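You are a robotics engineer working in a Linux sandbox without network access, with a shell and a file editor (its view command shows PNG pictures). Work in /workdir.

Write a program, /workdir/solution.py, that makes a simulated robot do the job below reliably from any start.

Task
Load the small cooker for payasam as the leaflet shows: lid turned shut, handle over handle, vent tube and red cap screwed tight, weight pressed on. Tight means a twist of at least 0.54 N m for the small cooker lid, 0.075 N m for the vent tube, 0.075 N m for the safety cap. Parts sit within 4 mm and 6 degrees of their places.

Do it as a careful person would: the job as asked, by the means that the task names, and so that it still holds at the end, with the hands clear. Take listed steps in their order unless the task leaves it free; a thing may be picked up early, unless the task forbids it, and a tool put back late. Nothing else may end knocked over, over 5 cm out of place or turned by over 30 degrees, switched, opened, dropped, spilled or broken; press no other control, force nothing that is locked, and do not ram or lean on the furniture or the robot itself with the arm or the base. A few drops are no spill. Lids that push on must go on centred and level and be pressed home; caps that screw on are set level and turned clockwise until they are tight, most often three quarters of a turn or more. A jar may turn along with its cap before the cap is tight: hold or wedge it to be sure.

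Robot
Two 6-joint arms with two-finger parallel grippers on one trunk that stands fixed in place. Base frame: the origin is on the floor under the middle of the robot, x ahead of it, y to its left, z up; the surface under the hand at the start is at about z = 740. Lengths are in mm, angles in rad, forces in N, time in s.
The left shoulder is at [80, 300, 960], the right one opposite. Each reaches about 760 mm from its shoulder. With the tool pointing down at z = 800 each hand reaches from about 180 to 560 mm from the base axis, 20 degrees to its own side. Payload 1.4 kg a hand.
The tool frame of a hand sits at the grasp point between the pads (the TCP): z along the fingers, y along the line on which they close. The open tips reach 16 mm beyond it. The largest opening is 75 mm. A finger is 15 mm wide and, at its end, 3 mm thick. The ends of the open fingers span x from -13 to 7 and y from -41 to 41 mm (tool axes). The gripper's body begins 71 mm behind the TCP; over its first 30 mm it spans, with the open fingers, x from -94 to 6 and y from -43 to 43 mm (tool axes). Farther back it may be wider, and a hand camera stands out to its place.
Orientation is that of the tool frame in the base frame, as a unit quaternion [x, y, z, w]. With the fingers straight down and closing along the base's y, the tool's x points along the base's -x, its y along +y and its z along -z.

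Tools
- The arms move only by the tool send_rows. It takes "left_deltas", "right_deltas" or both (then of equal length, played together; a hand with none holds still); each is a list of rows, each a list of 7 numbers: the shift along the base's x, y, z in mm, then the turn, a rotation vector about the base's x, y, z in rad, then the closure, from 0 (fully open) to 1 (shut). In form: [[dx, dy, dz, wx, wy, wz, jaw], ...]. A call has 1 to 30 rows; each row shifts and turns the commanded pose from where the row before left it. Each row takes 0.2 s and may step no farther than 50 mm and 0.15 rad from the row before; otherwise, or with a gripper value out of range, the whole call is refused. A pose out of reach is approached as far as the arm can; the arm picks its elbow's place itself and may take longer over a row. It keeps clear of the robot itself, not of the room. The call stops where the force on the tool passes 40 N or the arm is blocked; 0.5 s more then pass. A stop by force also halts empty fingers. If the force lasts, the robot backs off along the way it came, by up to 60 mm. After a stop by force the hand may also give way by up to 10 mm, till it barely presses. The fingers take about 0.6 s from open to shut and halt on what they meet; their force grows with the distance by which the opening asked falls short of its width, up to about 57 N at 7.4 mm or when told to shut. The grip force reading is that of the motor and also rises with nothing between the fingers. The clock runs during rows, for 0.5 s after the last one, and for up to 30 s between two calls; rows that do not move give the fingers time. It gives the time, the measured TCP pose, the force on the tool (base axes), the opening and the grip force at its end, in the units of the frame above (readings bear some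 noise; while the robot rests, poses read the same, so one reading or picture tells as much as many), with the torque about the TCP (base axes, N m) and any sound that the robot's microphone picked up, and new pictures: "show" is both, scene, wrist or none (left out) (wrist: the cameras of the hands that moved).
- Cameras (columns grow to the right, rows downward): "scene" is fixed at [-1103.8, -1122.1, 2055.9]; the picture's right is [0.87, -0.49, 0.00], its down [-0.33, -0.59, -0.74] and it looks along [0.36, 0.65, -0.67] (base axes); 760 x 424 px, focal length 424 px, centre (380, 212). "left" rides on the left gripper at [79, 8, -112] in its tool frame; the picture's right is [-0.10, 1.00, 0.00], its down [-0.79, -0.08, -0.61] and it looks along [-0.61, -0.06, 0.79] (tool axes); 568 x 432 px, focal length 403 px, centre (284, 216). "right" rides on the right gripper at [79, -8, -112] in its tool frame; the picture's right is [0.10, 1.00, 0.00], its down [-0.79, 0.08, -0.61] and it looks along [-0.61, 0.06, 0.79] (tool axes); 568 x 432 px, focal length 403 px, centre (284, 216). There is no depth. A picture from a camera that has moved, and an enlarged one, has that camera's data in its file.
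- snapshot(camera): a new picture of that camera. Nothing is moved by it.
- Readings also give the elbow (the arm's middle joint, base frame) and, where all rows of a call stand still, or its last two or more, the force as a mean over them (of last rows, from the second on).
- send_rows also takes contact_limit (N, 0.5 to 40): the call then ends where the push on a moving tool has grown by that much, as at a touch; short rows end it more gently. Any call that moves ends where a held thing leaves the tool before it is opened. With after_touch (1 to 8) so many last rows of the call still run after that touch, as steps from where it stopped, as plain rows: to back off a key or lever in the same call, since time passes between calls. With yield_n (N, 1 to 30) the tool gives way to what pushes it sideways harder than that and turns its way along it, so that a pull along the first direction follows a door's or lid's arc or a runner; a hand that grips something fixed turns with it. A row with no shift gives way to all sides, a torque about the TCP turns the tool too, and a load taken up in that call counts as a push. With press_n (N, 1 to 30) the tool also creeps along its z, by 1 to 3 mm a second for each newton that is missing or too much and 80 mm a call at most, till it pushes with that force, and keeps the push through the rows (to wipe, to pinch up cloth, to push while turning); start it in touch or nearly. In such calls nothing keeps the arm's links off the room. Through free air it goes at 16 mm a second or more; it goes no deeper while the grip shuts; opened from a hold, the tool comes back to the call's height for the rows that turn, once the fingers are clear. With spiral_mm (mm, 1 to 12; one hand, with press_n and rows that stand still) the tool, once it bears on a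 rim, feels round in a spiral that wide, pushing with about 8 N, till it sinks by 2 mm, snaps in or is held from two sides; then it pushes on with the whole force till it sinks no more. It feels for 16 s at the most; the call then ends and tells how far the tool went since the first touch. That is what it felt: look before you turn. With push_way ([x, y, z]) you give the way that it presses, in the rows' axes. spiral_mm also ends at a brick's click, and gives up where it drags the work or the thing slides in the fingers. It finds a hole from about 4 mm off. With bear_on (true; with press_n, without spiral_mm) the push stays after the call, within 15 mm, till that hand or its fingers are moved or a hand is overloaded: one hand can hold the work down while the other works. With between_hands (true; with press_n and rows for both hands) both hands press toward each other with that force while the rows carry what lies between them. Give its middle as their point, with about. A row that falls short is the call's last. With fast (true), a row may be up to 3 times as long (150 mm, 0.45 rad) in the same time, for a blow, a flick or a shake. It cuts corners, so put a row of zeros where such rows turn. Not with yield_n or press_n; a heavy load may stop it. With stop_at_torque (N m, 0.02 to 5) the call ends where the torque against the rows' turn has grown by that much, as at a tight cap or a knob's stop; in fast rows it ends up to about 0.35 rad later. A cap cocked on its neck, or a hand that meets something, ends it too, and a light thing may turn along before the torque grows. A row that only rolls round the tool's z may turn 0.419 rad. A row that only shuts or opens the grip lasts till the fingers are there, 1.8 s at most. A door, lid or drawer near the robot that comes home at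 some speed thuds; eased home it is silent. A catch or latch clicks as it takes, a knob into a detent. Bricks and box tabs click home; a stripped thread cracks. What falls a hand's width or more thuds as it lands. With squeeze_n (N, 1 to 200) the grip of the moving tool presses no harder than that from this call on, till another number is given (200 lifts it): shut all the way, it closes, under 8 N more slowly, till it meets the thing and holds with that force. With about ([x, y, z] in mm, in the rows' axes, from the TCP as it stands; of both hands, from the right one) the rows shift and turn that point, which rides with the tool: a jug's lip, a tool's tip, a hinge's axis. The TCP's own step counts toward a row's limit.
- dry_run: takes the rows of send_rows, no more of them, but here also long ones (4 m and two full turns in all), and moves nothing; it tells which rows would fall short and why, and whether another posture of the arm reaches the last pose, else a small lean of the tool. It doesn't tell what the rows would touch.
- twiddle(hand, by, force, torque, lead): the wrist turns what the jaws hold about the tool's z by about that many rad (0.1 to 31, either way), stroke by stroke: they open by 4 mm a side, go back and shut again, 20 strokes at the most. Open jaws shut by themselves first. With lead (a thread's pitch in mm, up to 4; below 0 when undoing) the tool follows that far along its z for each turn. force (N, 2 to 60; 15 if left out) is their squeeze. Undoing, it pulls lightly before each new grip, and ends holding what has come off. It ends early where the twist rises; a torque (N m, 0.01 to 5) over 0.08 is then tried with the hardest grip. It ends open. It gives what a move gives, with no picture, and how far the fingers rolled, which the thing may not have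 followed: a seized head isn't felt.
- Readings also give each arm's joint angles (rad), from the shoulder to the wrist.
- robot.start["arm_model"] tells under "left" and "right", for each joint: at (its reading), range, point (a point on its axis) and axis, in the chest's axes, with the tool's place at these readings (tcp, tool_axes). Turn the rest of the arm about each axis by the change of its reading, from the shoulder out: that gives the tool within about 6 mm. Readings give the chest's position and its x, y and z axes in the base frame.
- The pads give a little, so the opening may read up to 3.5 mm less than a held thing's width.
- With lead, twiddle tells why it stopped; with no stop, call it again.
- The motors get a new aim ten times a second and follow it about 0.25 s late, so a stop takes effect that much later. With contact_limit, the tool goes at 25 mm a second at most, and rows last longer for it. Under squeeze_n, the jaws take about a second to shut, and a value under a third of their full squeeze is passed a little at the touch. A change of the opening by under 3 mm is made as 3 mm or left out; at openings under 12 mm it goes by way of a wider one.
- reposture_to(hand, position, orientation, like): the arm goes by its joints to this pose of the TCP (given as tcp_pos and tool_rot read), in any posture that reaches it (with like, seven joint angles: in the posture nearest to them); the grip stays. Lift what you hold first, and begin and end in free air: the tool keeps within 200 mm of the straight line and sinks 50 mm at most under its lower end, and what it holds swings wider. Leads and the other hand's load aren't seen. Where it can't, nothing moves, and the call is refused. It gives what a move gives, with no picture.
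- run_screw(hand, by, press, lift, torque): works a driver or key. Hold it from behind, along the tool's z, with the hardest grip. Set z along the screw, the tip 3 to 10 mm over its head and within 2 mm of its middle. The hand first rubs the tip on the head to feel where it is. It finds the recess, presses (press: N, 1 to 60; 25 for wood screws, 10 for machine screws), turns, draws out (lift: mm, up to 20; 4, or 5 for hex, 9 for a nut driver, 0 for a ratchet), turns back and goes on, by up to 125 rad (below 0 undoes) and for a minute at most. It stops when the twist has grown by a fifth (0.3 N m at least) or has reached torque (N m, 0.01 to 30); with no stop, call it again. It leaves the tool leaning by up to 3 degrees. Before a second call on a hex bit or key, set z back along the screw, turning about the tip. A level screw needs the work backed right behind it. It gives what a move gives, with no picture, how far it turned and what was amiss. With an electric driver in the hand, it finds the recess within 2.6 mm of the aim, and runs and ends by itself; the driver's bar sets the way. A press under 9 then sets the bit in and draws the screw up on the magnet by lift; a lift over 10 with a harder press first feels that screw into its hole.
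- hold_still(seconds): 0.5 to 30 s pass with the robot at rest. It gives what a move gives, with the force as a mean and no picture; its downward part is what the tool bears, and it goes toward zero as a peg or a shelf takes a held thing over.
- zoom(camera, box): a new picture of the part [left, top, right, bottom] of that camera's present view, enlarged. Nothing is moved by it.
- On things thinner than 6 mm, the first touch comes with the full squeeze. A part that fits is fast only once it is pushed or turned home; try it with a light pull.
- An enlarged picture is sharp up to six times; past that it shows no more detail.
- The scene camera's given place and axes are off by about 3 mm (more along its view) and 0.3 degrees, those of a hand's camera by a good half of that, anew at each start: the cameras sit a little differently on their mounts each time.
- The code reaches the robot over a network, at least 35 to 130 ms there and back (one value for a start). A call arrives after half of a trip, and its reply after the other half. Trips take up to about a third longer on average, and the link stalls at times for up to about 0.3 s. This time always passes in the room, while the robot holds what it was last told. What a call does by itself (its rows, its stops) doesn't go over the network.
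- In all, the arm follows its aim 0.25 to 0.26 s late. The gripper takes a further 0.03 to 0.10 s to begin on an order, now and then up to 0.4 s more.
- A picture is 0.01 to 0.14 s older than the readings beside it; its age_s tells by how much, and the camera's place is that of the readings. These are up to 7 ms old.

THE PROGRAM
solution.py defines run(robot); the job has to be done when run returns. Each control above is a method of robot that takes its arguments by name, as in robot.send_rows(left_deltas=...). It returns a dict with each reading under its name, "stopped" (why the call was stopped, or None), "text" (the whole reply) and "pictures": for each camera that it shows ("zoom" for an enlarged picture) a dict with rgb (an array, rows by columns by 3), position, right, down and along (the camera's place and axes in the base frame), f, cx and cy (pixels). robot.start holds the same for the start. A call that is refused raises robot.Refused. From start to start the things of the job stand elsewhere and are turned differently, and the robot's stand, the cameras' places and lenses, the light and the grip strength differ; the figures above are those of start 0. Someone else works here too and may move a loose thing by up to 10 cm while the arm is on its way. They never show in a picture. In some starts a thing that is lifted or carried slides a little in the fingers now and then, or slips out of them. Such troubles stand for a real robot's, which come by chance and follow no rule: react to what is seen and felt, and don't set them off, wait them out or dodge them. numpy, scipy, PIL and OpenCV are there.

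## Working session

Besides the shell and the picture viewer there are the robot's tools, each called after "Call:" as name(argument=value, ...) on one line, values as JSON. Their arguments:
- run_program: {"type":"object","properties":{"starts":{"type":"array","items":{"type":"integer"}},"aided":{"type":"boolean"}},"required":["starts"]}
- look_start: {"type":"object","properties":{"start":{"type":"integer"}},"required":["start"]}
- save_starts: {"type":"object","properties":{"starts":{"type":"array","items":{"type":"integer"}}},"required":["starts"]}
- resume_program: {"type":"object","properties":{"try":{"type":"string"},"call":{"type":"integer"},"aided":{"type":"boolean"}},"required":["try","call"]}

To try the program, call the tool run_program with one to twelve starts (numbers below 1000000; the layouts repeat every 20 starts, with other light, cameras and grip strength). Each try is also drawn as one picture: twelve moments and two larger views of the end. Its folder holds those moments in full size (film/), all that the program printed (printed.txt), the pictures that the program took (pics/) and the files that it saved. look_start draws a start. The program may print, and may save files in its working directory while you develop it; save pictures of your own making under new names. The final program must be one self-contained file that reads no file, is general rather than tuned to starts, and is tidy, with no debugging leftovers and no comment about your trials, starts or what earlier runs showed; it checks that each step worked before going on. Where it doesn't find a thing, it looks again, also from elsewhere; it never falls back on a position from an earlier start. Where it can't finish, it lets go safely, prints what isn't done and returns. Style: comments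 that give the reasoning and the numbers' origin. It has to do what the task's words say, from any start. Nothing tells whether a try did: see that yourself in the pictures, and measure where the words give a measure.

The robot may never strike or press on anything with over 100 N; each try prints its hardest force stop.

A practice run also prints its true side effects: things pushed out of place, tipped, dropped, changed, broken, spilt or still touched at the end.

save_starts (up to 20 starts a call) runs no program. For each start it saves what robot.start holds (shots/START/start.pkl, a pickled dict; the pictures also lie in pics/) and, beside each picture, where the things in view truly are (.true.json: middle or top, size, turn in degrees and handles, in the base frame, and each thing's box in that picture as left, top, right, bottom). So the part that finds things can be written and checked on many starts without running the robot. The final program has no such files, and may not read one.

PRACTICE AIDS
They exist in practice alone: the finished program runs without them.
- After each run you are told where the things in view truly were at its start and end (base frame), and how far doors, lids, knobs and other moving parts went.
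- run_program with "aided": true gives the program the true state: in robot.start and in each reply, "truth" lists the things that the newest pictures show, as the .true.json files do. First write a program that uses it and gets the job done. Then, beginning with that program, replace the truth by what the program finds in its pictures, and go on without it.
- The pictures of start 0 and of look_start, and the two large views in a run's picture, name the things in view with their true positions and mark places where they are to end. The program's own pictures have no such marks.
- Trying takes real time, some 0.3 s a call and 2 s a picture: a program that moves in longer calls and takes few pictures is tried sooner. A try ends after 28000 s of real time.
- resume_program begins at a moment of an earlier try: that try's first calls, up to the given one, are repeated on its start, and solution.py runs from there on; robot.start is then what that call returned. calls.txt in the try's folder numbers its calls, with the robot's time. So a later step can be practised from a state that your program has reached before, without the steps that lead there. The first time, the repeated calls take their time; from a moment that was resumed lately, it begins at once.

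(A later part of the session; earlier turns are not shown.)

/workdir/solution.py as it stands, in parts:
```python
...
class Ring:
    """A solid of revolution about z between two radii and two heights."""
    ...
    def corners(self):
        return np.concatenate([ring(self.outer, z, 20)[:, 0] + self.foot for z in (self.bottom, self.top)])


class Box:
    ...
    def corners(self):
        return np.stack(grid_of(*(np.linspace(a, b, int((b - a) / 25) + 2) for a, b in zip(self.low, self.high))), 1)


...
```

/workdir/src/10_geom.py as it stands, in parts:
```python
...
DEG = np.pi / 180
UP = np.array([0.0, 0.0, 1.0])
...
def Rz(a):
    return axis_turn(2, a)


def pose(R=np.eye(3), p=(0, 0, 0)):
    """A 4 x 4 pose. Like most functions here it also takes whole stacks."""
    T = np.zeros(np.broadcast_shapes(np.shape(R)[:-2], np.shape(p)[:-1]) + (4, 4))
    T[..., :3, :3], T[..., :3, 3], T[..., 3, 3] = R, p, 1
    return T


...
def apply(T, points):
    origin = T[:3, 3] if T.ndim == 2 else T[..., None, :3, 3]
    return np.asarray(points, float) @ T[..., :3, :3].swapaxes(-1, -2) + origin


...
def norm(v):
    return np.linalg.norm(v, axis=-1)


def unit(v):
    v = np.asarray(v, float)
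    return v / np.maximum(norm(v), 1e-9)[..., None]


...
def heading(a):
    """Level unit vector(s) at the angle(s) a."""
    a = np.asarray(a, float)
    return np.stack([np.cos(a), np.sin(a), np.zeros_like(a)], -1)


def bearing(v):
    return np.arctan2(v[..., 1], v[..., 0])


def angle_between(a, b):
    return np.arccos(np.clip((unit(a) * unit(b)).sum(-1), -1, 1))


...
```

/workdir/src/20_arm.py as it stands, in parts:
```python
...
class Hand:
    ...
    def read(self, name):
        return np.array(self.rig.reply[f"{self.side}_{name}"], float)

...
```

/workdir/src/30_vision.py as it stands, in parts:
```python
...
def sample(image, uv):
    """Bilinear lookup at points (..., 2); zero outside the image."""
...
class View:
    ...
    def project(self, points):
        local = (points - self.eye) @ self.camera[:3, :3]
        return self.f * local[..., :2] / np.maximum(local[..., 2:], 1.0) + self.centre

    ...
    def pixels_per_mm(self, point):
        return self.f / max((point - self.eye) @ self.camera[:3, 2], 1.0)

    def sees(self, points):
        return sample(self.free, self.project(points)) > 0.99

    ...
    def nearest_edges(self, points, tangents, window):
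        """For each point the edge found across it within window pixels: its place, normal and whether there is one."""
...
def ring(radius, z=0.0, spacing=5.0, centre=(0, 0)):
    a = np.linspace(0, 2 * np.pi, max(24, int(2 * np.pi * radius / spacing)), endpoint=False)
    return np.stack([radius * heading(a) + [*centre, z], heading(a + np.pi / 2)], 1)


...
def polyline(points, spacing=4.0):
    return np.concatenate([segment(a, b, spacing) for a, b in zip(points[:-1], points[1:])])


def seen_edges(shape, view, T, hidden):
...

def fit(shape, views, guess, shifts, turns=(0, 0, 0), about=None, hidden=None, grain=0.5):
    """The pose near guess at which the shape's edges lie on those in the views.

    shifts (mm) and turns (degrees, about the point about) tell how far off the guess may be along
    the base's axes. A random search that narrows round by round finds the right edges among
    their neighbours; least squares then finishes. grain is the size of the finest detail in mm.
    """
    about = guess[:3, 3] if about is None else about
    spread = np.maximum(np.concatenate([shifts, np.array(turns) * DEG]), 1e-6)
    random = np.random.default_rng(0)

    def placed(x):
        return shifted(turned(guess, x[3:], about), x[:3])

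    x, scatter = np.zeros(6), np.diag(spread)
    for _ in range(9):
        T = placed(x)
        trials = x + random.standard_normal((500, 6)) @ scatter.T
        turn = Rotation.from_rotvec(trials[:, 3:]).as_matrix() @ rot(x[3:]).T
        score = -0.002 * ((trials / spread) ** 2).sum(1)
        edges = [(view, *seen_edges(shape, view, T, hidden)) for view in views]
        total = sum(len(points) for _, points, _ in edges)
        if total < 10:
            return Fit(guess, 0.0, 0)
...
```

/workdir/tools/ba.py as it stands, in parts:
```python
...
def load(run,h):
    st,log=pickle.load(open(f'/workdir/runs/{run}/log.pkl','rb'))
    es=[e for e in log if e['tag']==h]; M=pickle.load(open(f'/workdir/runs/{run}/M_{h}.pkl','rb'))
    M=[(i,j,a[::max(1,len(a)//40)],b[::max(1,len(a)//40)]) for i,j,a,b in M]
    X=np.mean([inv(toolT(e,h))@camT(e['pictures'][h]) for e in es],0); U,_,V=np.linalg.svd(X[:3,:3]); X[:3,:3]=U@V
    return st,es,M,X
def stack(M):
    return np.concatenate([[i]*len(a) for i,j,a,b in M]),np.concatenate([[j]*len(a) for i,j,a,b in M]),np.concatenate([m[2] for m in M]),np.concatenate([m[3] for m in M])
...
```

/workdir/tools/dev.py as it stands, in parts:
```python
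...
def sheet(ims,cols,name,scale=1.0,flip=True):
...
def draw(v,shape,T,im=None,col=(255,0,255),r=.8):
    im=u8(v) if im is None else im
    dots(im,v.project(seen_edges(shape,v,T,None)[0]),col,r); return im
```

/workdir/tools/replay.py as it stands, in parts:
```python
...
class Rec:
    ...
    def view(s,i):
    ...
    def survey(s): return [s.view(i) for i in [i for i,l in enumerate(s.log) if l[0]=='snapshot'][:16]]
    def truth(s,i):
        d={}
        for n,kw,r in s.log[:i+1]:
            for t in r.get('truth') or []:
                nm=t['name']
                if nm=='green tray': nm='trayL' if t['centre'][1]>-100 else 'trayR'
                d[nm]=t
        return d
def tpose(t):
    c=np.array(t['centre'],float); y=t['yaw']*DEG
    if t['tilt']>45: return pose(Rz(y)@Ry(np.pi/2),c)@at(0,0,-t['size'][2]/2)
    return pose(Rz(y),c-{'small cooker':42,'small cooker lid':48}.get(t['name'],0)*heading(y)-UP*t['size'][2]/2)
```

View /workdir/pics/a.png

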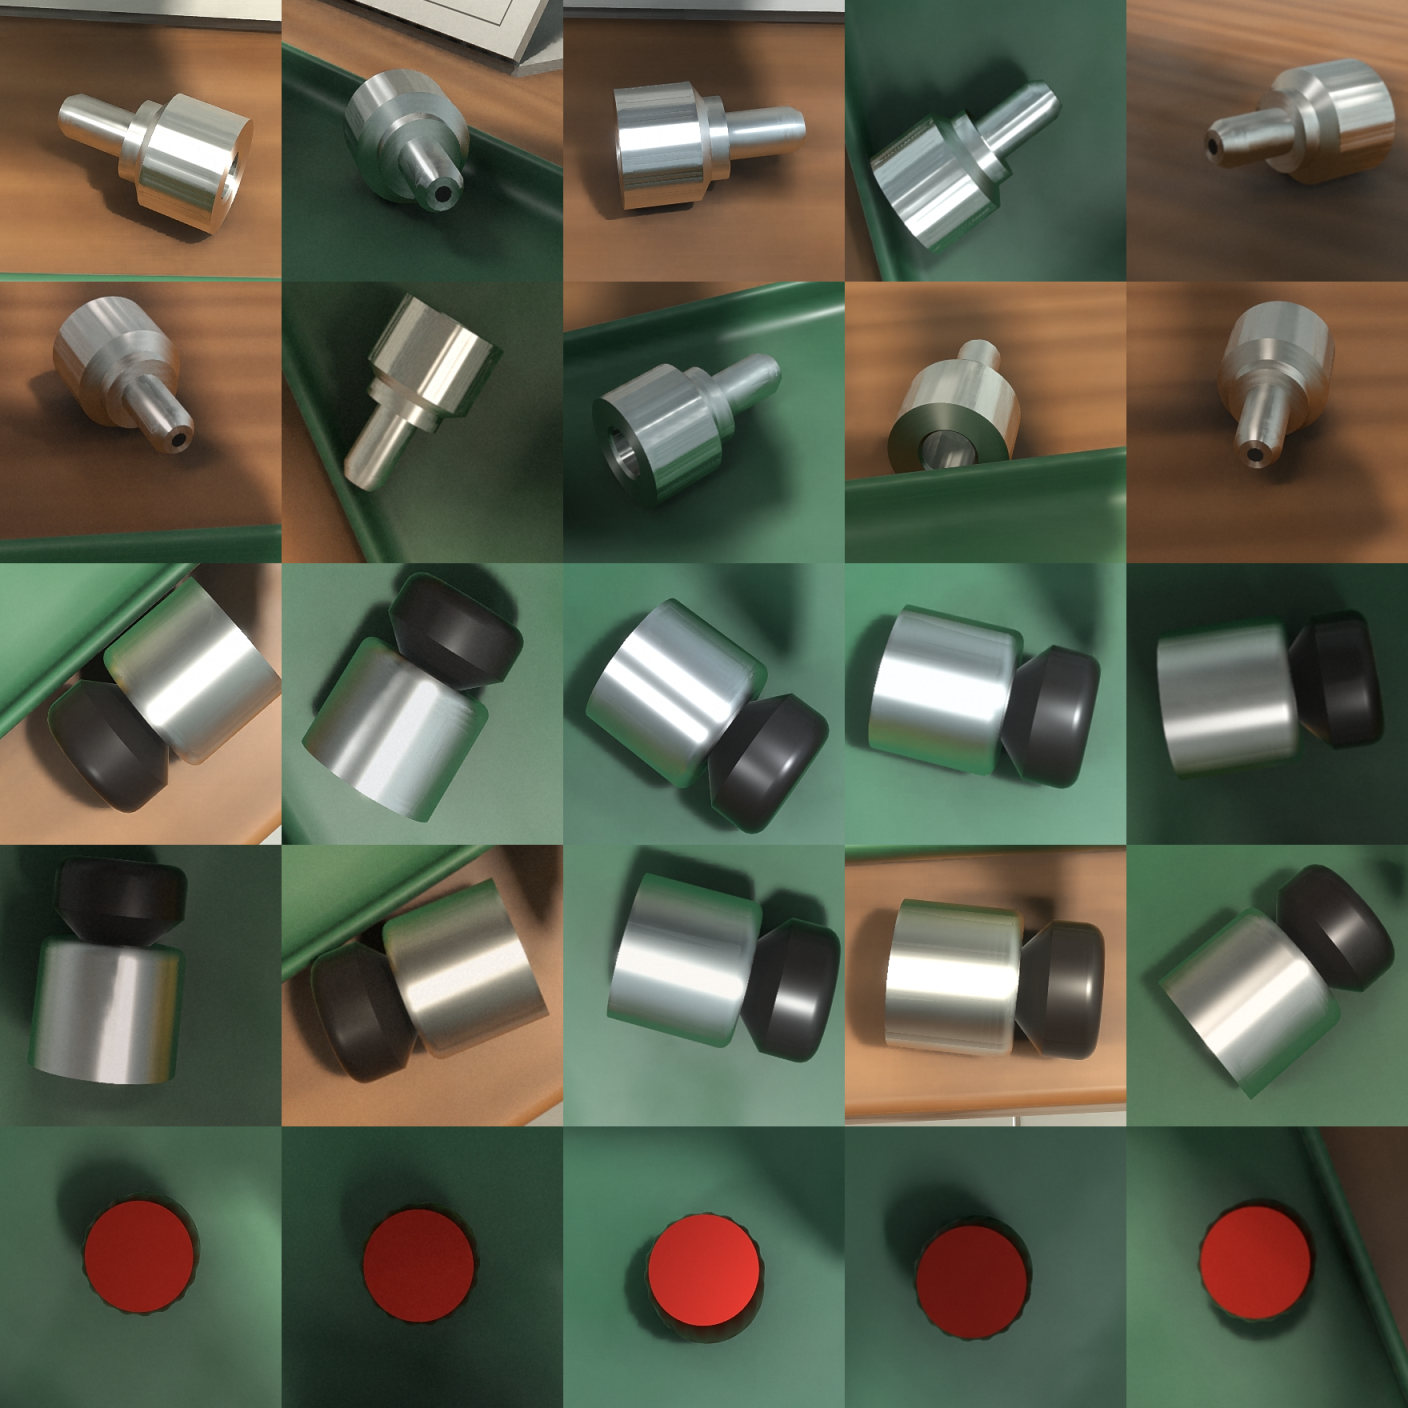

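```bash
cd /workdir && cat > /tmp/a.py <<'E'
import sys; sys.path.insert(0,'/workdir/tools')
from replay import *
ims=[]
for n in (20,22,27):
  r=Rec(f'026_start{n}')
  for m,side,i in r.extra['marks'][:7]:
      if m!='jaggery pan': ims.append(r.view(i).rgb[:330,84:-84])
ims=[ims[i+6*j] for i in range(6) for j in range(3)]
sheet([ims[k] for k in (0,1,2,9,10,11,3,4,6,7,12,15)],3,'a',1.15)
E
python3 /tmp/a.py
```

```text
(no output)
```

View /workdir/pics/a.png

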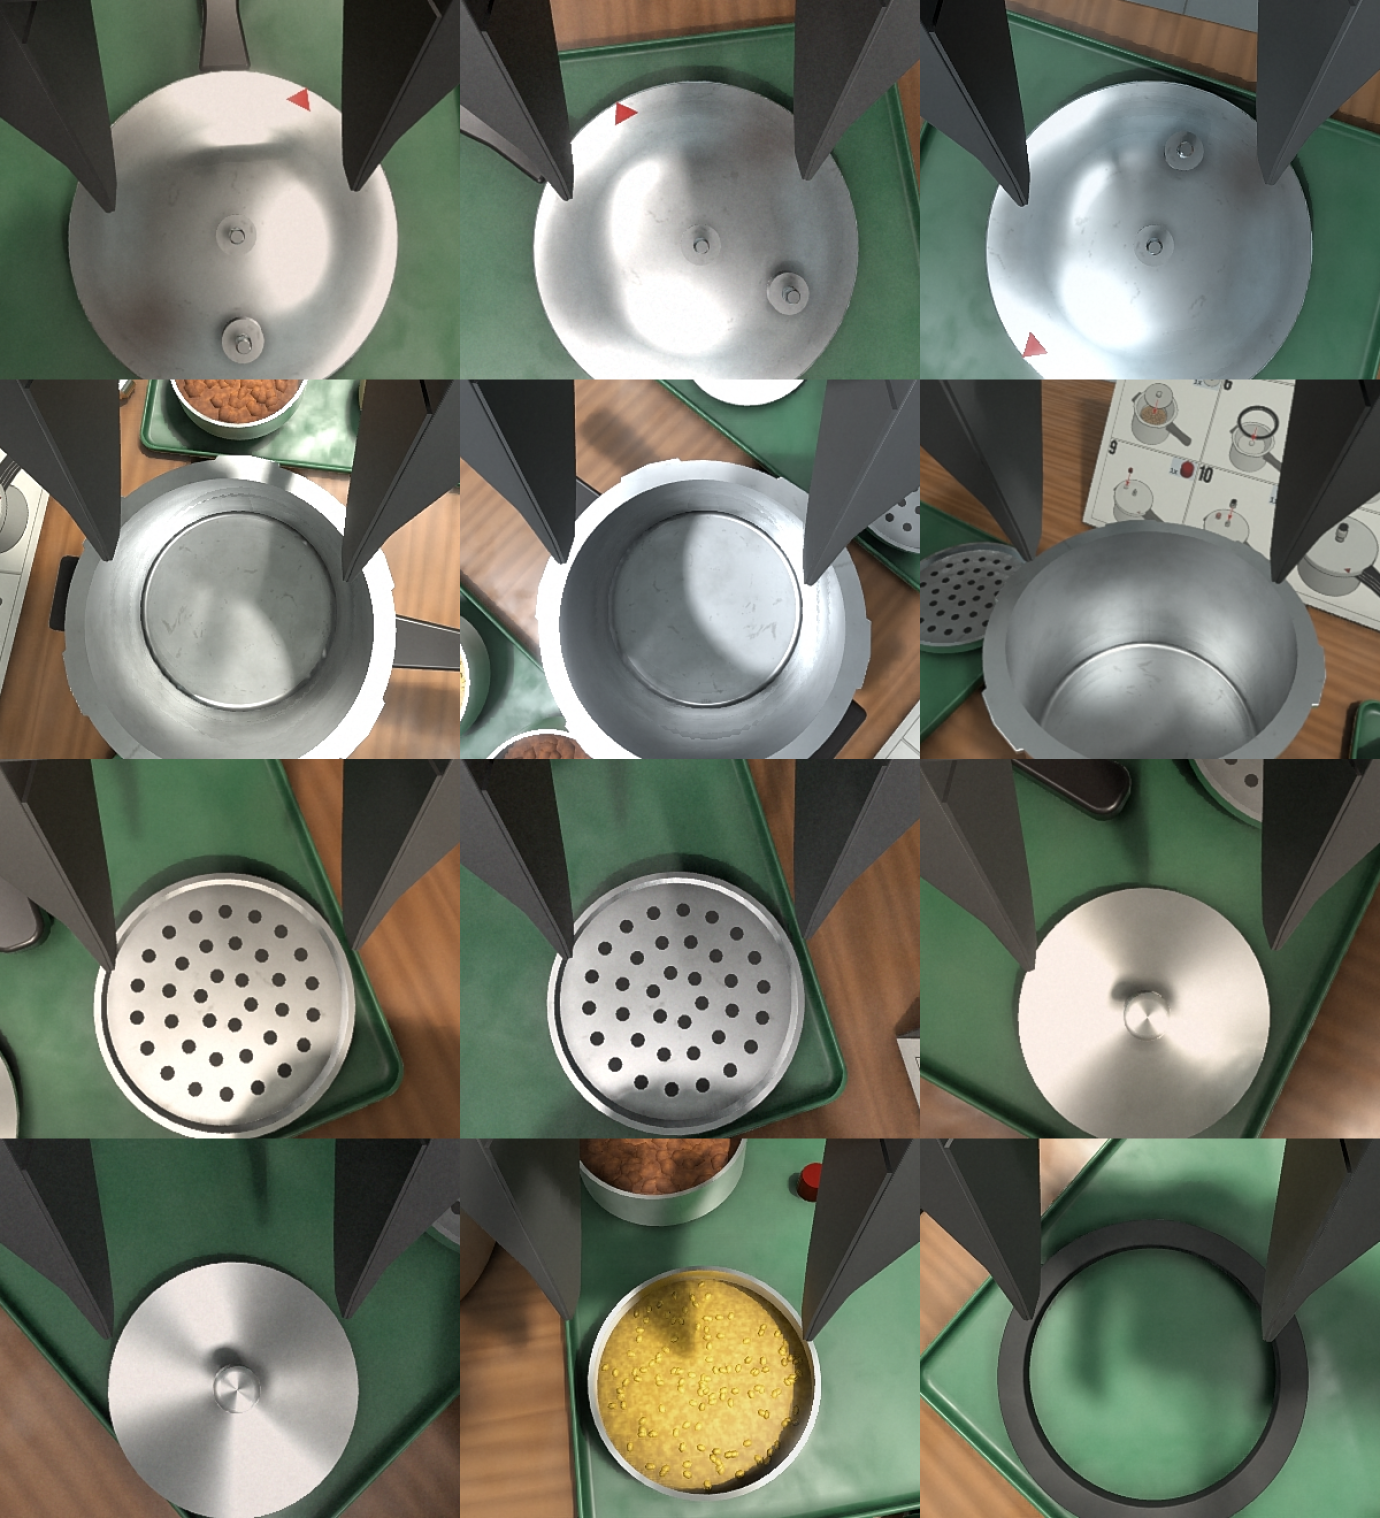

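```bash
cd /workdir && cat tools/meas.py | cut -c1-260; cat > /tmp/a.py <<'E'
import sys; sys.path.insert(0,'/workdir/tools')
from replay import *
ims=[]
def rect(v,T,z):
    xs,ys=np.arange(-110,200,.4),np.arange(-100,100,.4)
    G=np.stack([*np.meshgrid(xs,ys),np.full((len(ys),len(xs)),z)],-1); uv=v.project(apply(T,G))
    im=np.clip(sample(v.rgb,uv)*1.3,0,255).astype(np.uint8)
    for x in range(-100,200,10):
        for y in range(-90,100,10): cv2.circle(im,(int((x+110)/.4),int((y+100)/.4)),1 if x%50 or y else 3,(255,0,255),-1)
    return im
r=Rec('026_start20'); V=r.survey(); tr=r.truth(40)
for nm,shape,z in (('small cooker lid',ring(93,17.7),17),('small cooker',np.vstack([ring(75,122),ring(86.5,122)]),100)):
    T=tpose(tr[nm]); c=apply(T,[140,0,z]); 
    vs=sorted(V,key=lambda v:-v.sees(apply(T,[[x,y,z] for x in (-60,0,60,100,140,190) for y in(-15,15)])).sum()+angle_between(v.eye-c,UP)*4)
    for v in vs[:2]:
        f=fit(lambda e:shape,[v],T,(3,3,3)); print(nm,f.place-T[:3,3],f.support); ims.append(rect(v,f.T,z))
sheet(ims,2,'a',1,flip=False)
E
python3 /tmp/a.py
```

```text
import sys; sys.path.insert(0,'tools')
from dev import *
from scipy.ndimage import maximum_filter
def truecams(run):
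    st,log=pickle.load(open(f'runs/{run}/log.pkl','rb')); F=pickle.load(open(f'runs/{run}/F.pkl','rb'))
    es=[e for e in log if e['tag']=='right']+[e for e in log if e['tag']=='left']
    rig=Rig(FakeRobot(st)); V=[]
    for e,(h,q,T,_) in zip(es,F):
        rig.reply=e; getattr(rig,h).whole=e['pictures'][h]; v=View(getattr(rig,h),e['pictures'][h]); v.camera=T; v.eye=T[:3,3]; V.append(v)
    return V
def emap(V,P,Tn):
    S=0;N=1e-3
    for v in V:
        c=P.reshape(-1,3).mean(0)
        if (c-v.eye)@v.camera[:3,2]<120 or norm(c-v.eye)>600: continue
        ok=v.sees(P); uv=v.project(P); t=unit(v.project(P+Tn)-uv)
        gx,gy=(sample(np.ascontiguousarray(v.slope[...,k:k+3]),uv) for k in (0,3))
        g=norm(gx*t[...,1:]-gy*t[...,:1]); S=S+(np.tanh(g/1.2)*ok).sum(-1); N=N+ok.sum(-1)
    return S/N
def show(S,a,b,name,k=5):
    I,J=np.nonzero(S==maximum_filter(S,7)); o=np.argsort(-S[I,J])[:k]
    print(name,[(round(float(a[J[i]]),1),round(float(b[I[i]]),1),round(float(S[I[i],J[i]]),2)) for i in o])
    return cv2.applyColorMap(cv2.resize((S[::-1]/S.max()*255).astype(np.uint8),(300,300)),cv2.COLORMAP_INFERNO)[...,::-1]
def rz(V,c,rs,zs,name,k=5):
    a=np.arange(60)*2*np.pi/60
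    P=rs[None,:,None,None]*heading(a)+[*c,0]+zs[:,None,None,None]*UP
    return show(emap(V,P,heading(a+np.pi/2)),rs,zs,name,k)
def yz(V,c,yaw,xs,ys,zs,name):
    P=(xs[None,None,:,None]*[1,0,0]+ys[None,:,None,None]*[0,1,0]+zs[:,None,None,None]*UP)@Rz(yaw).T+[*c,0]
    return show(emap(V,P,heading(yaw)),ys,zs,name)
if __name__=='__main__':
    V=truecams('005_start0'); A=np.arange
    ims=[yz(V,(437,-180),np.pi,A(150,180,3.),A(-25,25,.5),A(815,865,.5),'pot handle'),
     yz(V,(402,262.7),-96*DEG,A(150,180,3.),A(-25,25,.5),A(740,790,.5),'lid handle'),
     yz(V,(402,262.7),-96*DEG,A(97,108,2.),A(-25,25,.5),A(740,790,.5),'lid root'),
     rz(V,(437,-180),A(50,90,.5),A(730,770,.5),'pot floor'),
     rz(V,(402,262.7),A(75,105,.4),A(740,775,.5),'lid'),
     rz(V,(402,262.7),A(1,20,.3),A(770,800,.4),'boss'),
     rz(V,np.array((402,262.7))-55*heading(-96*DEG)[:2],A(1,20,.3),A(770,800,.4),'boss2'),
     rz(V,(295,29),A(1,20,.3),A(745,775,.4),'knob'),
     rz(V,(454,11),A(45,65,.3),A(740,770,.4),'grid'),
     rz(V,(310,-365),A(40,60,.3),A(740,785,.4),'dal')]
    sheet(ims,5,'a',flip=False)
small cooker lid [-2.05 -1.    1.6 ] 0.8715596330275229
small cooker lid [-2.73 -1.57  1.65] 0.7758620689655172
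small cooker [-1.69 -0.07 -0.98] 0.57
small cooker [ 0.67 -2.1  -1.11] 0.5864197530864198
```

View /workdir/pics/a.png

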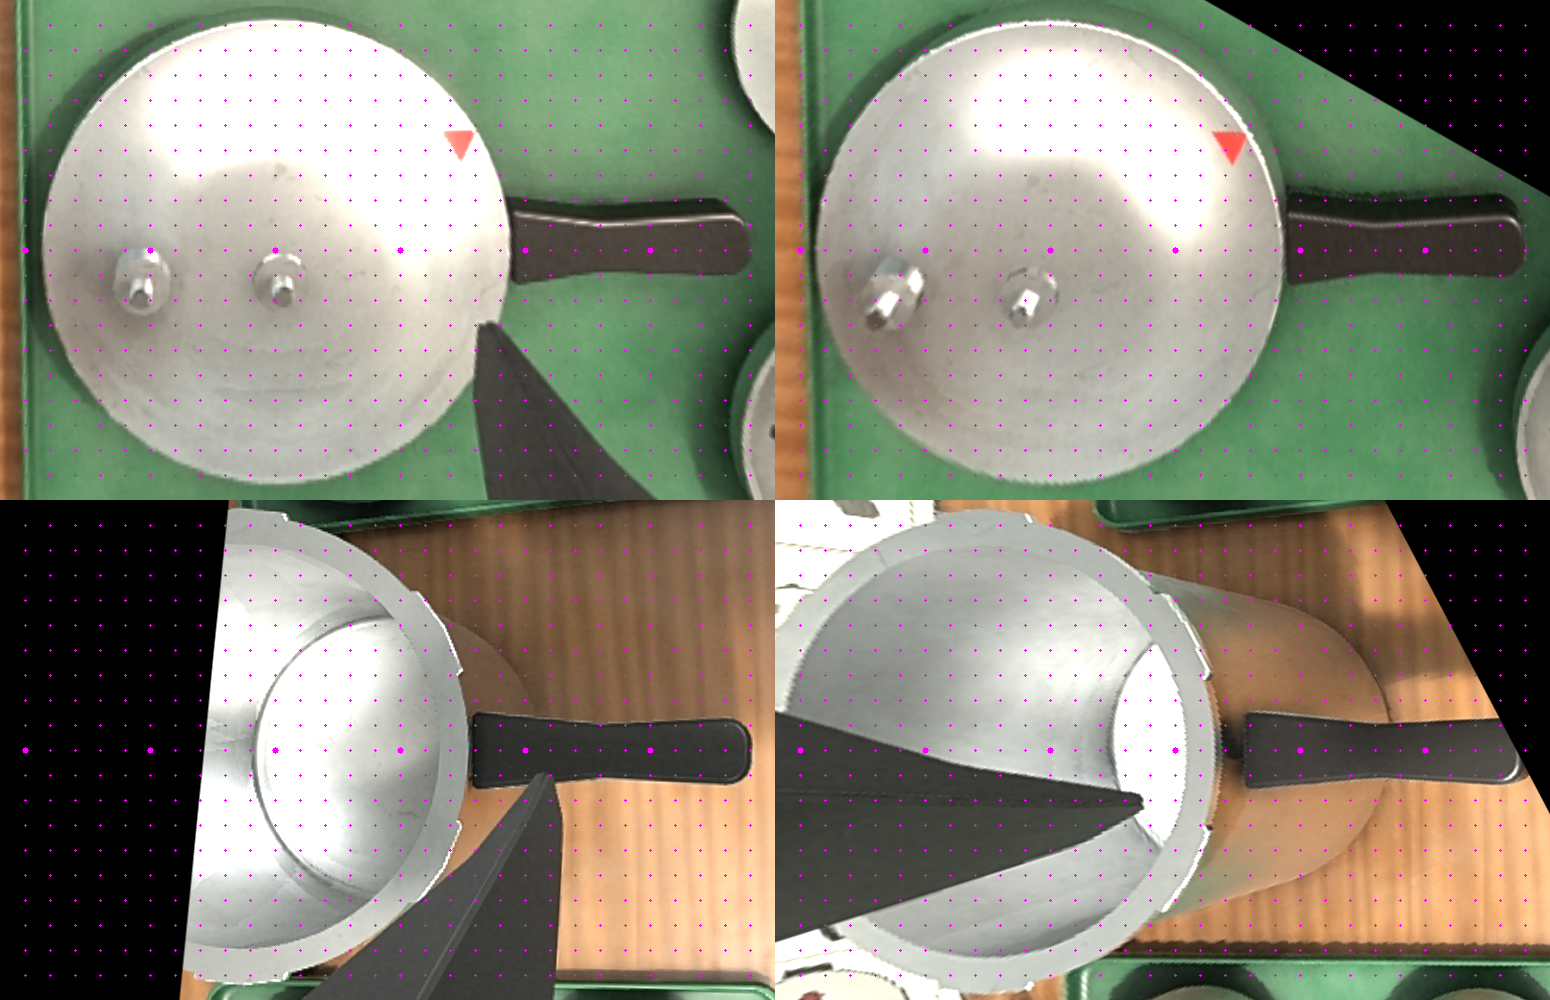

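```bash
cd /workdir && cat > src/50_parts.py <<'E'


# ---------------------------------------------------------------- the parts
# All sizes were measured in calibrated pictures of the parts. Handles point along a part's own x.

COOKER_BORE, COOKER_RIM = 75.0, 122.0
LID_EDGE, STUD_TOP, BOSS_TOP, OUTER_STUD = 17.7, 50.0, 41.0, -52.0
ARROW = 30 * DEG  # the lid's arrow lies this far clockwise of its handle


def facing(edges, eye, centre=(0, 0)):
    """The part of a ring whose outside is turned to the eye."""
    return edges[((edges[:, 0, :2] - centre) * (eye - edges[:, 0])[:, :2]).sum(1) > 0]


def handle_outline(eye, root, bottom, top, rounding=3.5):
    """The two long outlines of a handle: a waisted bar with rounded corners."""
    x = np.arange(root + 4, 180, 3.0)
    half = np.interp(x, (root, 130, 180), (15.0, 11.0, 13.0))
    sides = []
    for s in (1, -1):
        outward = unit(s * np.array([0, eye[2] - top, s * 12 - eye[1]]))
        height = top - rounding if outward[2] > 0 else bottom + rounding
        points = np.stack([x, s * (half - rounding), np.full(len(x), height)], 1) + rounding * outward
        sides.append(np.stack([points, unit(np.gradient(points, axis=0))], 1))
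    return np.concatenate(sides)


def cooker_shape(eye):
    flange = ring(86.5, COOKER_RIM, 4.0)
    from_lug = np.abs(bearing(flange[:, 0]) / DEG % 60 - 30)
    flange[from_lug < 10, 0, :2] *= 89 / 86.5
    return np.concatenate([ring(COOKER_BORE, COOKER_RIM, 4.0), flange[np.abs(from_lug - 10) > 1.5],
                           handle_outline(eye, 78, 85, 100)])


def lid_shape(eye):
    arrow = apply(pose(Rz(-ARROW)), [[91, 0, 18.5], [80.5, 6, 22], [80.5, -6, 22], [91, 0, 18.5]])
    return np.concatenate([ring(93, LID_EDGE, 4.0), handle_outline(eye, 94, 3, 17), polyline(arrow, 1.5),
                           ring(10, BOSS_TOP, 2.0), ring(10, BOSS_TOP, 2.0, (OUTER_STUD, 0))])


def rims(*circles):
    edges = np.concatenate([ring(radius, z, 3.0) for radius, z in circles])
    return lambda eye: edges


def lathe(profile, creases):
    """The shape of a solid turned part: the outline of its profile (radius, z) and the circles at its creases."""
    radii, heights = np.array(profile, float).T
    circles = np.concatenate([ring(radius, z, 1.2) for radius, z in creases])
    z = np.arange(0.4, heights[-1], 0.8)
    r = np.interp(z, heights, radii)
    slope = (np.interp(z + 0.01, heights, radii) - r) / 0.01

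    def shape(eye):
        # The outline runs where the surface's normal is square to the line of sight.
        cosine = (r + slope * (eye[2] - z)) / max(norm(eye[:2]), 1e-6)
        on = np.abs(cosine) < 0.98
        edges = [circles]
        for s in (1, -1):
            out = heading(bearing(eye) + s * np.arccos(cosine[on]))
            edges.append(np.stack([out * r[on, None] + UP * z[on, None], unit(out * slope[on, None] + UP)], 1))
        edges = np.concatenate(edges)
        ray = edges[:, :1] + unit(eye - edges[:, :1]) * np.geomspace(0.6, 40, 24)[:, None]
        inside = norm(ray[..., :2]) < np.interp(ray[..., 2], heights, radii, -1, -1) - 0.15
        return edges[~inside.any(1)]
    return shape


class Part(Thing):
    """A thing of the job. circles are the rims (radius, z) by which a large part is told from above."""

    def __init__(self, name, solids, shape=None, circles=(), face=None):
        super().__init__(name, solids)
        self.shape, self.circles, self.face = shape or rims(*circles), circles, face
        self.height, self.radius = self.corners[:, 2].max(), solids[0].outer
        self.small = not circles

    @property
    def middle(self):
        return apply(self.T, UP * (self.height / 2 if self.small else self.circles[0][1]))


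def make_parts():
    def pan(name, face):
        return Part(name, [Ring(52, 54.5, 4, 36), Ring(0, 54, 0, 24)], circles=[(54.5, 36), (52, 36)], face=face)

    def stud(x):
        return [Ring(0, 10, 0, BOSS_TOP, x), Ring(0, 3.5, 0, STUD_TOP, x)]

    return (
        Part("cooker", [Ring(COOKER_BORE, 89, 118, COOKER_RIM), Ring(COOKER_BORE, 78, 0, COOKER_RIM), Ring(0, 78, 0, 4),
                        Box((78, 190), (-15, 15), (85, 100)), Box((-105, -78), (-25, 25), (85, 102))],
             cooker_shape, [(COOKER_BORE, COOKER_RIM), (87, COOKER_RIM)]),
        Part("grid", [Ring(57, 60, 8, 18), Ring(0, 60, 7, 11), Ring(0, 52, 0, 8)],
             circles=[(60, 18), (57, 18)], face="holed"),
        pan("dal pan", "yellow"),
        pan("jaggery pan", "brown"),
        Part("pan cover", [Ring(0, 56, 0, 10), Ring(0, 30, 0, 12), Ring(0, 10, 12, 26)],
             circles=[(56, 9)], face="plain"),
        Part("gasket", [Ring(70, 85, 5, 10.5), Ring(70, 73, 0, 5)], circles=[(85, 10.5), (70, 10.5)]),
        Part("lid", [Ring(0, 93, 0, 18), Ring(0, 75, 0, 28), Ring(0, 45, 0, 36), *stud(0), *stud(OUTER_STUD),
                     Box((93, 190), (-15, 15), (3, 17))], lid_shape, [(93, LID_EDGE)], "plain"),
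        Part("vent tube", [Ring(0, 10, 0, 13), Ring(0, 6.5, 13, 18), Ring(0, 4, 18, 32)],
             lathe([(10, 0), (10, 13), (6.5, 15), (6.5, 18), (4, 18.01), (4, 30), (2.7, 32)],
                   [(10, 0), (4.5, 0), (10, 13), (6.5, 15), (6.5, 18), (2.7, 32), (1.3, 32)])),
        Part("red cap", [Ring(0, 10, 0, 15)], lathe([(10, 0), (10, 14), (9.4, 15)], [(10, 0), (9.4, 15)])),
        Part("weight", [Ring(0, 12.5, 0, 22), Ring(0, 11, 22, 35)],
             lathe([(12.5, 0), (12.5, 20), (10.5, 22), (6, 22.01), (11, 27), (11, 33), (9, 35)],
                   [(12.5, 0), (11, 22), (11, 27), (9.6, 34.7)])))
E
cat > tools/dims.py <<'E'
import sys; sys.path.insert(0,'/workdir/tools')
from replay import *
TN={'cooker':'small cooker','grid':'cooker grid','dal pan':'dal pan','jaggery pan':'jaggery pan','pan cover':'pan cover','gasket':'rubber gasket','lid':'small cooker lid','vent tube':'vent tube','red cap':'safety cap','weight':'whistle weight'}
PARTS={p.name:p for p in make_parts()}
RECS=[Rec(f'026_start{n}') for n in range(20,30)]
def mark(r,name): return next((i for m,s,i in r.extra['marks'] if m==TN[name]),None)
E
cat > /tmp/a.py <<'E'
import sys; sys.path.insert(0,'/workdir/tools')
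from dims import *
ims=[];out={}
for nm in ('vent tube','weight','red cap'):
    p=PARTS[nm]
    for r in RECS:
        i=mark(r,nm)
        if i is None: continue
        v=r.view(i+1); T=tpose(r.truth(i)[TN[nm]]); c=apply(T,UP*p.height/2); t0=time.time()
        f=fit(p.shape,[v],T,(4,4,4),(2,2,6),about=c,grain=.25); f=fit(p.shape,[v],f.T,(1,1,3),(2,2,2),about=c,grain=.2)
        print(nm,apply(f.T,UP*p.height/2)-c,f.T[:3,2],round(f.support,2),round(time.time()-t0,2)); out.setdefault(nm,[]).append((r.extra['marks'],i,f.T,RECS.index(r)))
        if nm!='red cap' or len(ims)<25: ims.append(draw(v,p.shape,f.T,r=1.2)[40:-40,108:-108])
sheet(ims,5,'a',.8); pickle.dump(out,open('/tmp/small.pkl','wb'))
E
python3 /tmp/a.py
```

```text
vent tube [-0.27 -0.98 -0.29] [ 0.42  0.91 -0.  ] 0.68 0.23
vent tube [-3.6  -3.55 -0.45] [-0.43 -0.9   0.01] 0.65 0.22
vent tube [-0.76 -1.45  1.62] [ 0.15 -0.99  0.02] 0.53 0.21
vent tube [-5.22  1.53 -1.08] [-0.34  0.94  0.02] 0.17 0.2
vent tube [ 1.01 -3.36  2.62] [-0.88  0.48  0.  ] 0.61 0.22
vent tube [5.88 0.09 3.13] [-0.95 -0.32 -0.01] 0.66 0.21
vent tube [-6.38 -2.37 -9.41] [-0.46  0.89 -0.02] 0.14 0.24
vent tube [1.21 0.17 2.29] [ 0.29 -0.96  0.  ] 0.58 0.19
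vent tube [4.54 2.45 2.09] [ 0.92 -0.39  0.02] 0.48 0.15
vent tube [ 2.82 -0.46  3.21] [-0.96  0.27 -0.01] 0.63 0.23
weight [-1.52 -5.32  3.35] [ 0.01  1.   -0.02] 0.5 0.21
weight [-1.12  1.33  4.41] [ 0.88  0.47 -0.02] 0.45 0.22
weight [-0.75  0.95 -3.38] [-0.8  -0.6   0.01] 0.33 0.2
weight [-0.41  9.31 -8.53] [-0.97  0.24 -0.03] 0.13 0.26
weight [ 1.52 -1.15 -3.24] [-1.   -0.06 -0.04] 0.32 0.19
weight [ 5.19 -1.56 -5.88] [-0.28 -0.96 -0.05] 0.32 0.19
weight [-0.18 -3.5   6.1 ] [0.17 0.98 0.01] 0.29 0.23
weight [3.47 1.43 4.31] [ 0.52 -0.85  0.  ] 0.42 0.22
weight [ 2.32  0.16 -5.03] [-0.15 -0.99 -0.  ] 0.39 0.24
weight [ 1.43 -1.08 -5.16] [ 0.73 -0.69  0.01] 0.41 0.2
red cap [ 0.83 -1.05 -8.43] [-0.03 -0.05  1.  ] 0.58 0.14
red cap [ 0.4  -0.69 -3.16] [-0.01 -0.01  1.  ] 0.57 0.14
red cap [-0.82  0.29 -3.36] [-0. -0.  1.] 0.61 0.13
red cap [ 2.4   2.4  -2.51] [ 0.01 -0.04  1.  ] 0.29 0.13
red cap [ 1.32 -1.75 -3.75] [0.   0.02 1.  ] 0.56 0.14
red cap [ 4.85 -6.99 -4.75] [-0.08 -0.01  1.  ] 0.51 0.16
red cap [-0.4  -3.26 -2.77] [-0.  0.  1.] 0.5 0.13
red cap [ 3.76  1.77 -3.84] [-0.02 -0.01  1.  ] 0.6 0.13
red cap [ 5.4   0.83 -7.22] [-0.04 -0.04  1.  ] 0.48 0.13
red cap [-0.44 -1.07 -1.6 ] [-0.01  0.02  1.  ] 0.58 0.12
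```

View /workdir/pics/a.png

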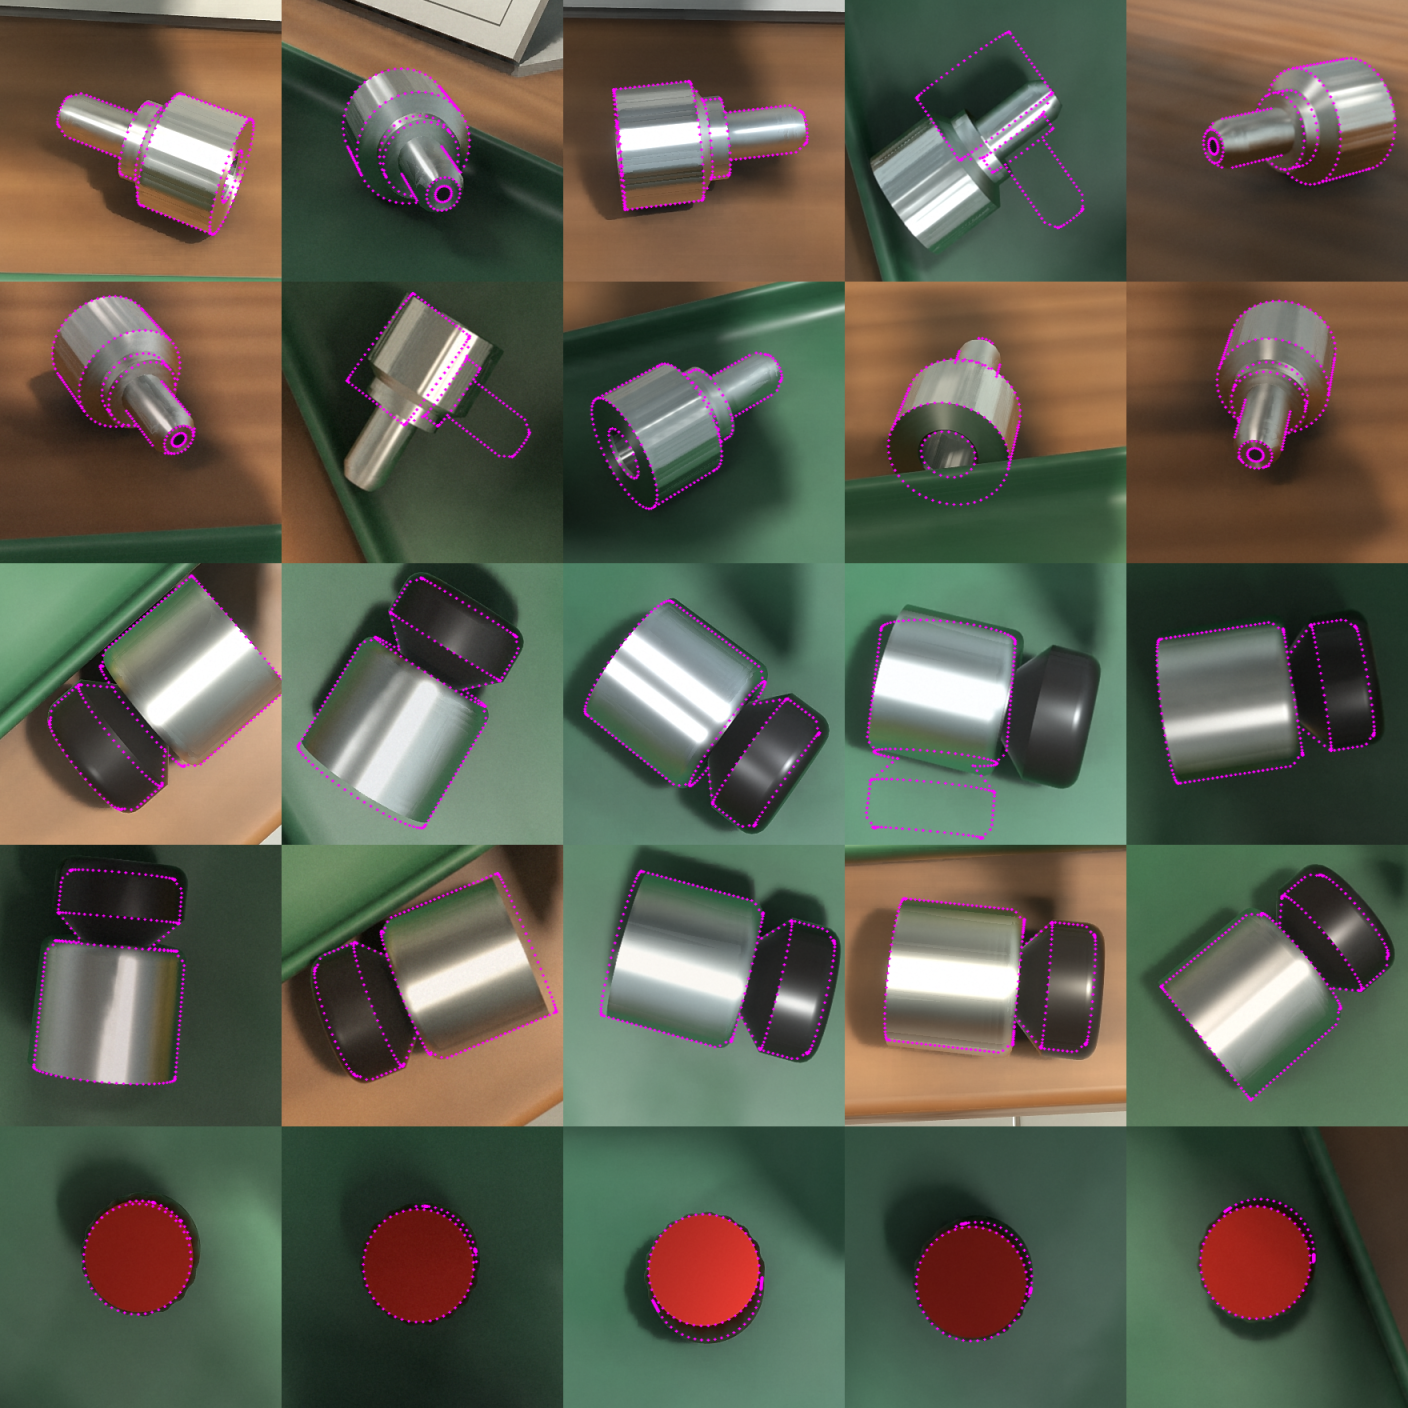

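```bash
cd /workdir && python3 - <<'E'
s=open('src/30_vision.py').read()
s=s.replace("hidden=None, grain=0.5):","hidden=None, grain=0.5, rounds=9):").replace("for _ in range(9):","for _ in range(rounds):")
open('src/30_vision.py','w').write(s)
E
cat >> tools/dims.py <<'E'
def tune(make,x,cases,grain,steps,hidden=None,free=((1,1,3),(2,2,2))):
    "cases: [view,T]; coordinate descent on the dims"
    x=dict(x)
    def score(x,keep=False):
        sh=make(**x); tot=0
        for c in cases:
            f=fit(sh,[c[0]],c[1],*free,grain=grain,rounds=0,hidden=hidden)
            P,Tn=seen_edges(sh,c[0],f.T,hidden); px=max(1,.4*grain*c[0].pixels_per_mm(P.mean(0)))
            e,n,ok=c[0].nearest_edges(P,Tn,2*px); m=((e-c[0].project(P))*n).sum(1)/px
            tot+=(ok*np.exp(-(m/.5)**2)).mean()
            if keep: c[1]=f.T
        return tot/len(cases)
    for st in steps:
        for k in x:
            best=score(x,True); v0=x[k]
            for d in st:
                s=score({**x,k:v0+d})
                if s>best+1e-4: best=s; x[k]=round(v0+d,2)
        print(round(best,3),x,flush=True)
    return x
E
cat > /tmp/a.py <<'E'
import sys; sys.path.insert(0,'/workdir/tools')
from dims import *
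def weight(b=21,rb=2,n=6,k1=25.8,kr=11,top=35,rt=2.4):
    prof=[(12.5,0),(12.5,b-rb),(12.5-.3*rb,b-.3*rb),(12.5-rb,b),(n,b+.01),(kr,k1),(kr,top-rt),(kr-.3*rt,top-.3*rt),(kr-rt,top)]
    return lathe(prof,[(12.5,0),(12.5-rb+.4,b),(kr,k1),(kr-rt+.4,top)])
def vent(h=4.5,b=13,c0=15,cr=6.5,c1=18,tr=4,t1=30,r2=2.7,top=32,r3=1.3):
    return lathe([(10,0),(10,b),(cr,c0),(cr,c1),(tr,c1+.01),(tr,t1),(r2,top)],[(10,0),(h,0),(10,b),(cr,c0),(cr,c1),(r2,top),(r3,top)])
out=pickle.load(open('/tmp/small.pkl','rb')); ims=[]
for nm,mk,skip in (('weight',weight,(3,)),('vent tube',vent,(3,6))):
    cases=[]
    for _,i,T,k in out[nm]:
        if k in skip: continue
        v=RECS[k].view(i+1); f=fit(mk(),[v],T,(1.5,1.5,5),(2,2,2),grain=.2); cases.append([v,f.T,tpose(RECS[k].truth(i)[TN[nm]])])
    import inspect
    x={k:p.default for k,p in inspect.signature(mk).parameters.items()}
    x=tune(mk,x,cases,.2,[(-.6,-.3,.3,.6),(-.2,-.1,.1,.2)])
    print(np.array([(apply(c[1],UP*16)-apply(c[2],UP*16))[2] for c in cases]))
    ims+=[draw(c[0],mk(**x),c[1],r=1.)[40:-40,108:-108] for c in cases[:6]]
sheet(ims,4,'a',.9)
E
time python3 /tmp/a.py
```

```text
0.496 {'b': 21, 'rb': 1.7, 'n': 6.3, 'k1': 26.1, 'kr': 11.3, 'top': 35, 'rt': 2.7}
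0.539 {'b': 21, 'rb': 1.7, 'n': 6.3, 'k1': 26.0, 'kr': 11.4, 'top': 34.9, 'rt': 2.6}
[3.44 4.23 3.06 4.42 2.72 3.49 4.19 1.71 2.12]
0.562 {'h': 5.1, 'b': 13, 'c0': 14.4, 'cr': 7.1, 'c1': 18, 'tr': 4, 't1': 30, 'r2': 2.7, 'top': 32, 'r3': 1.3}
0.606 {'h': 5.0, 'b': 13, 'c0': 14.2, 'cr': 7.0, 'c1': 18, 'tr': 4, 't1': 29.9, 'r2': 2.7, 'top': 32, 'r3': 1.3}
[-0.25 -0.43  1.46  2.63  3.16  2.28  2.81  3.23]
real	0m24.943s
user	0m24.837s
sys	0m0.288s
```

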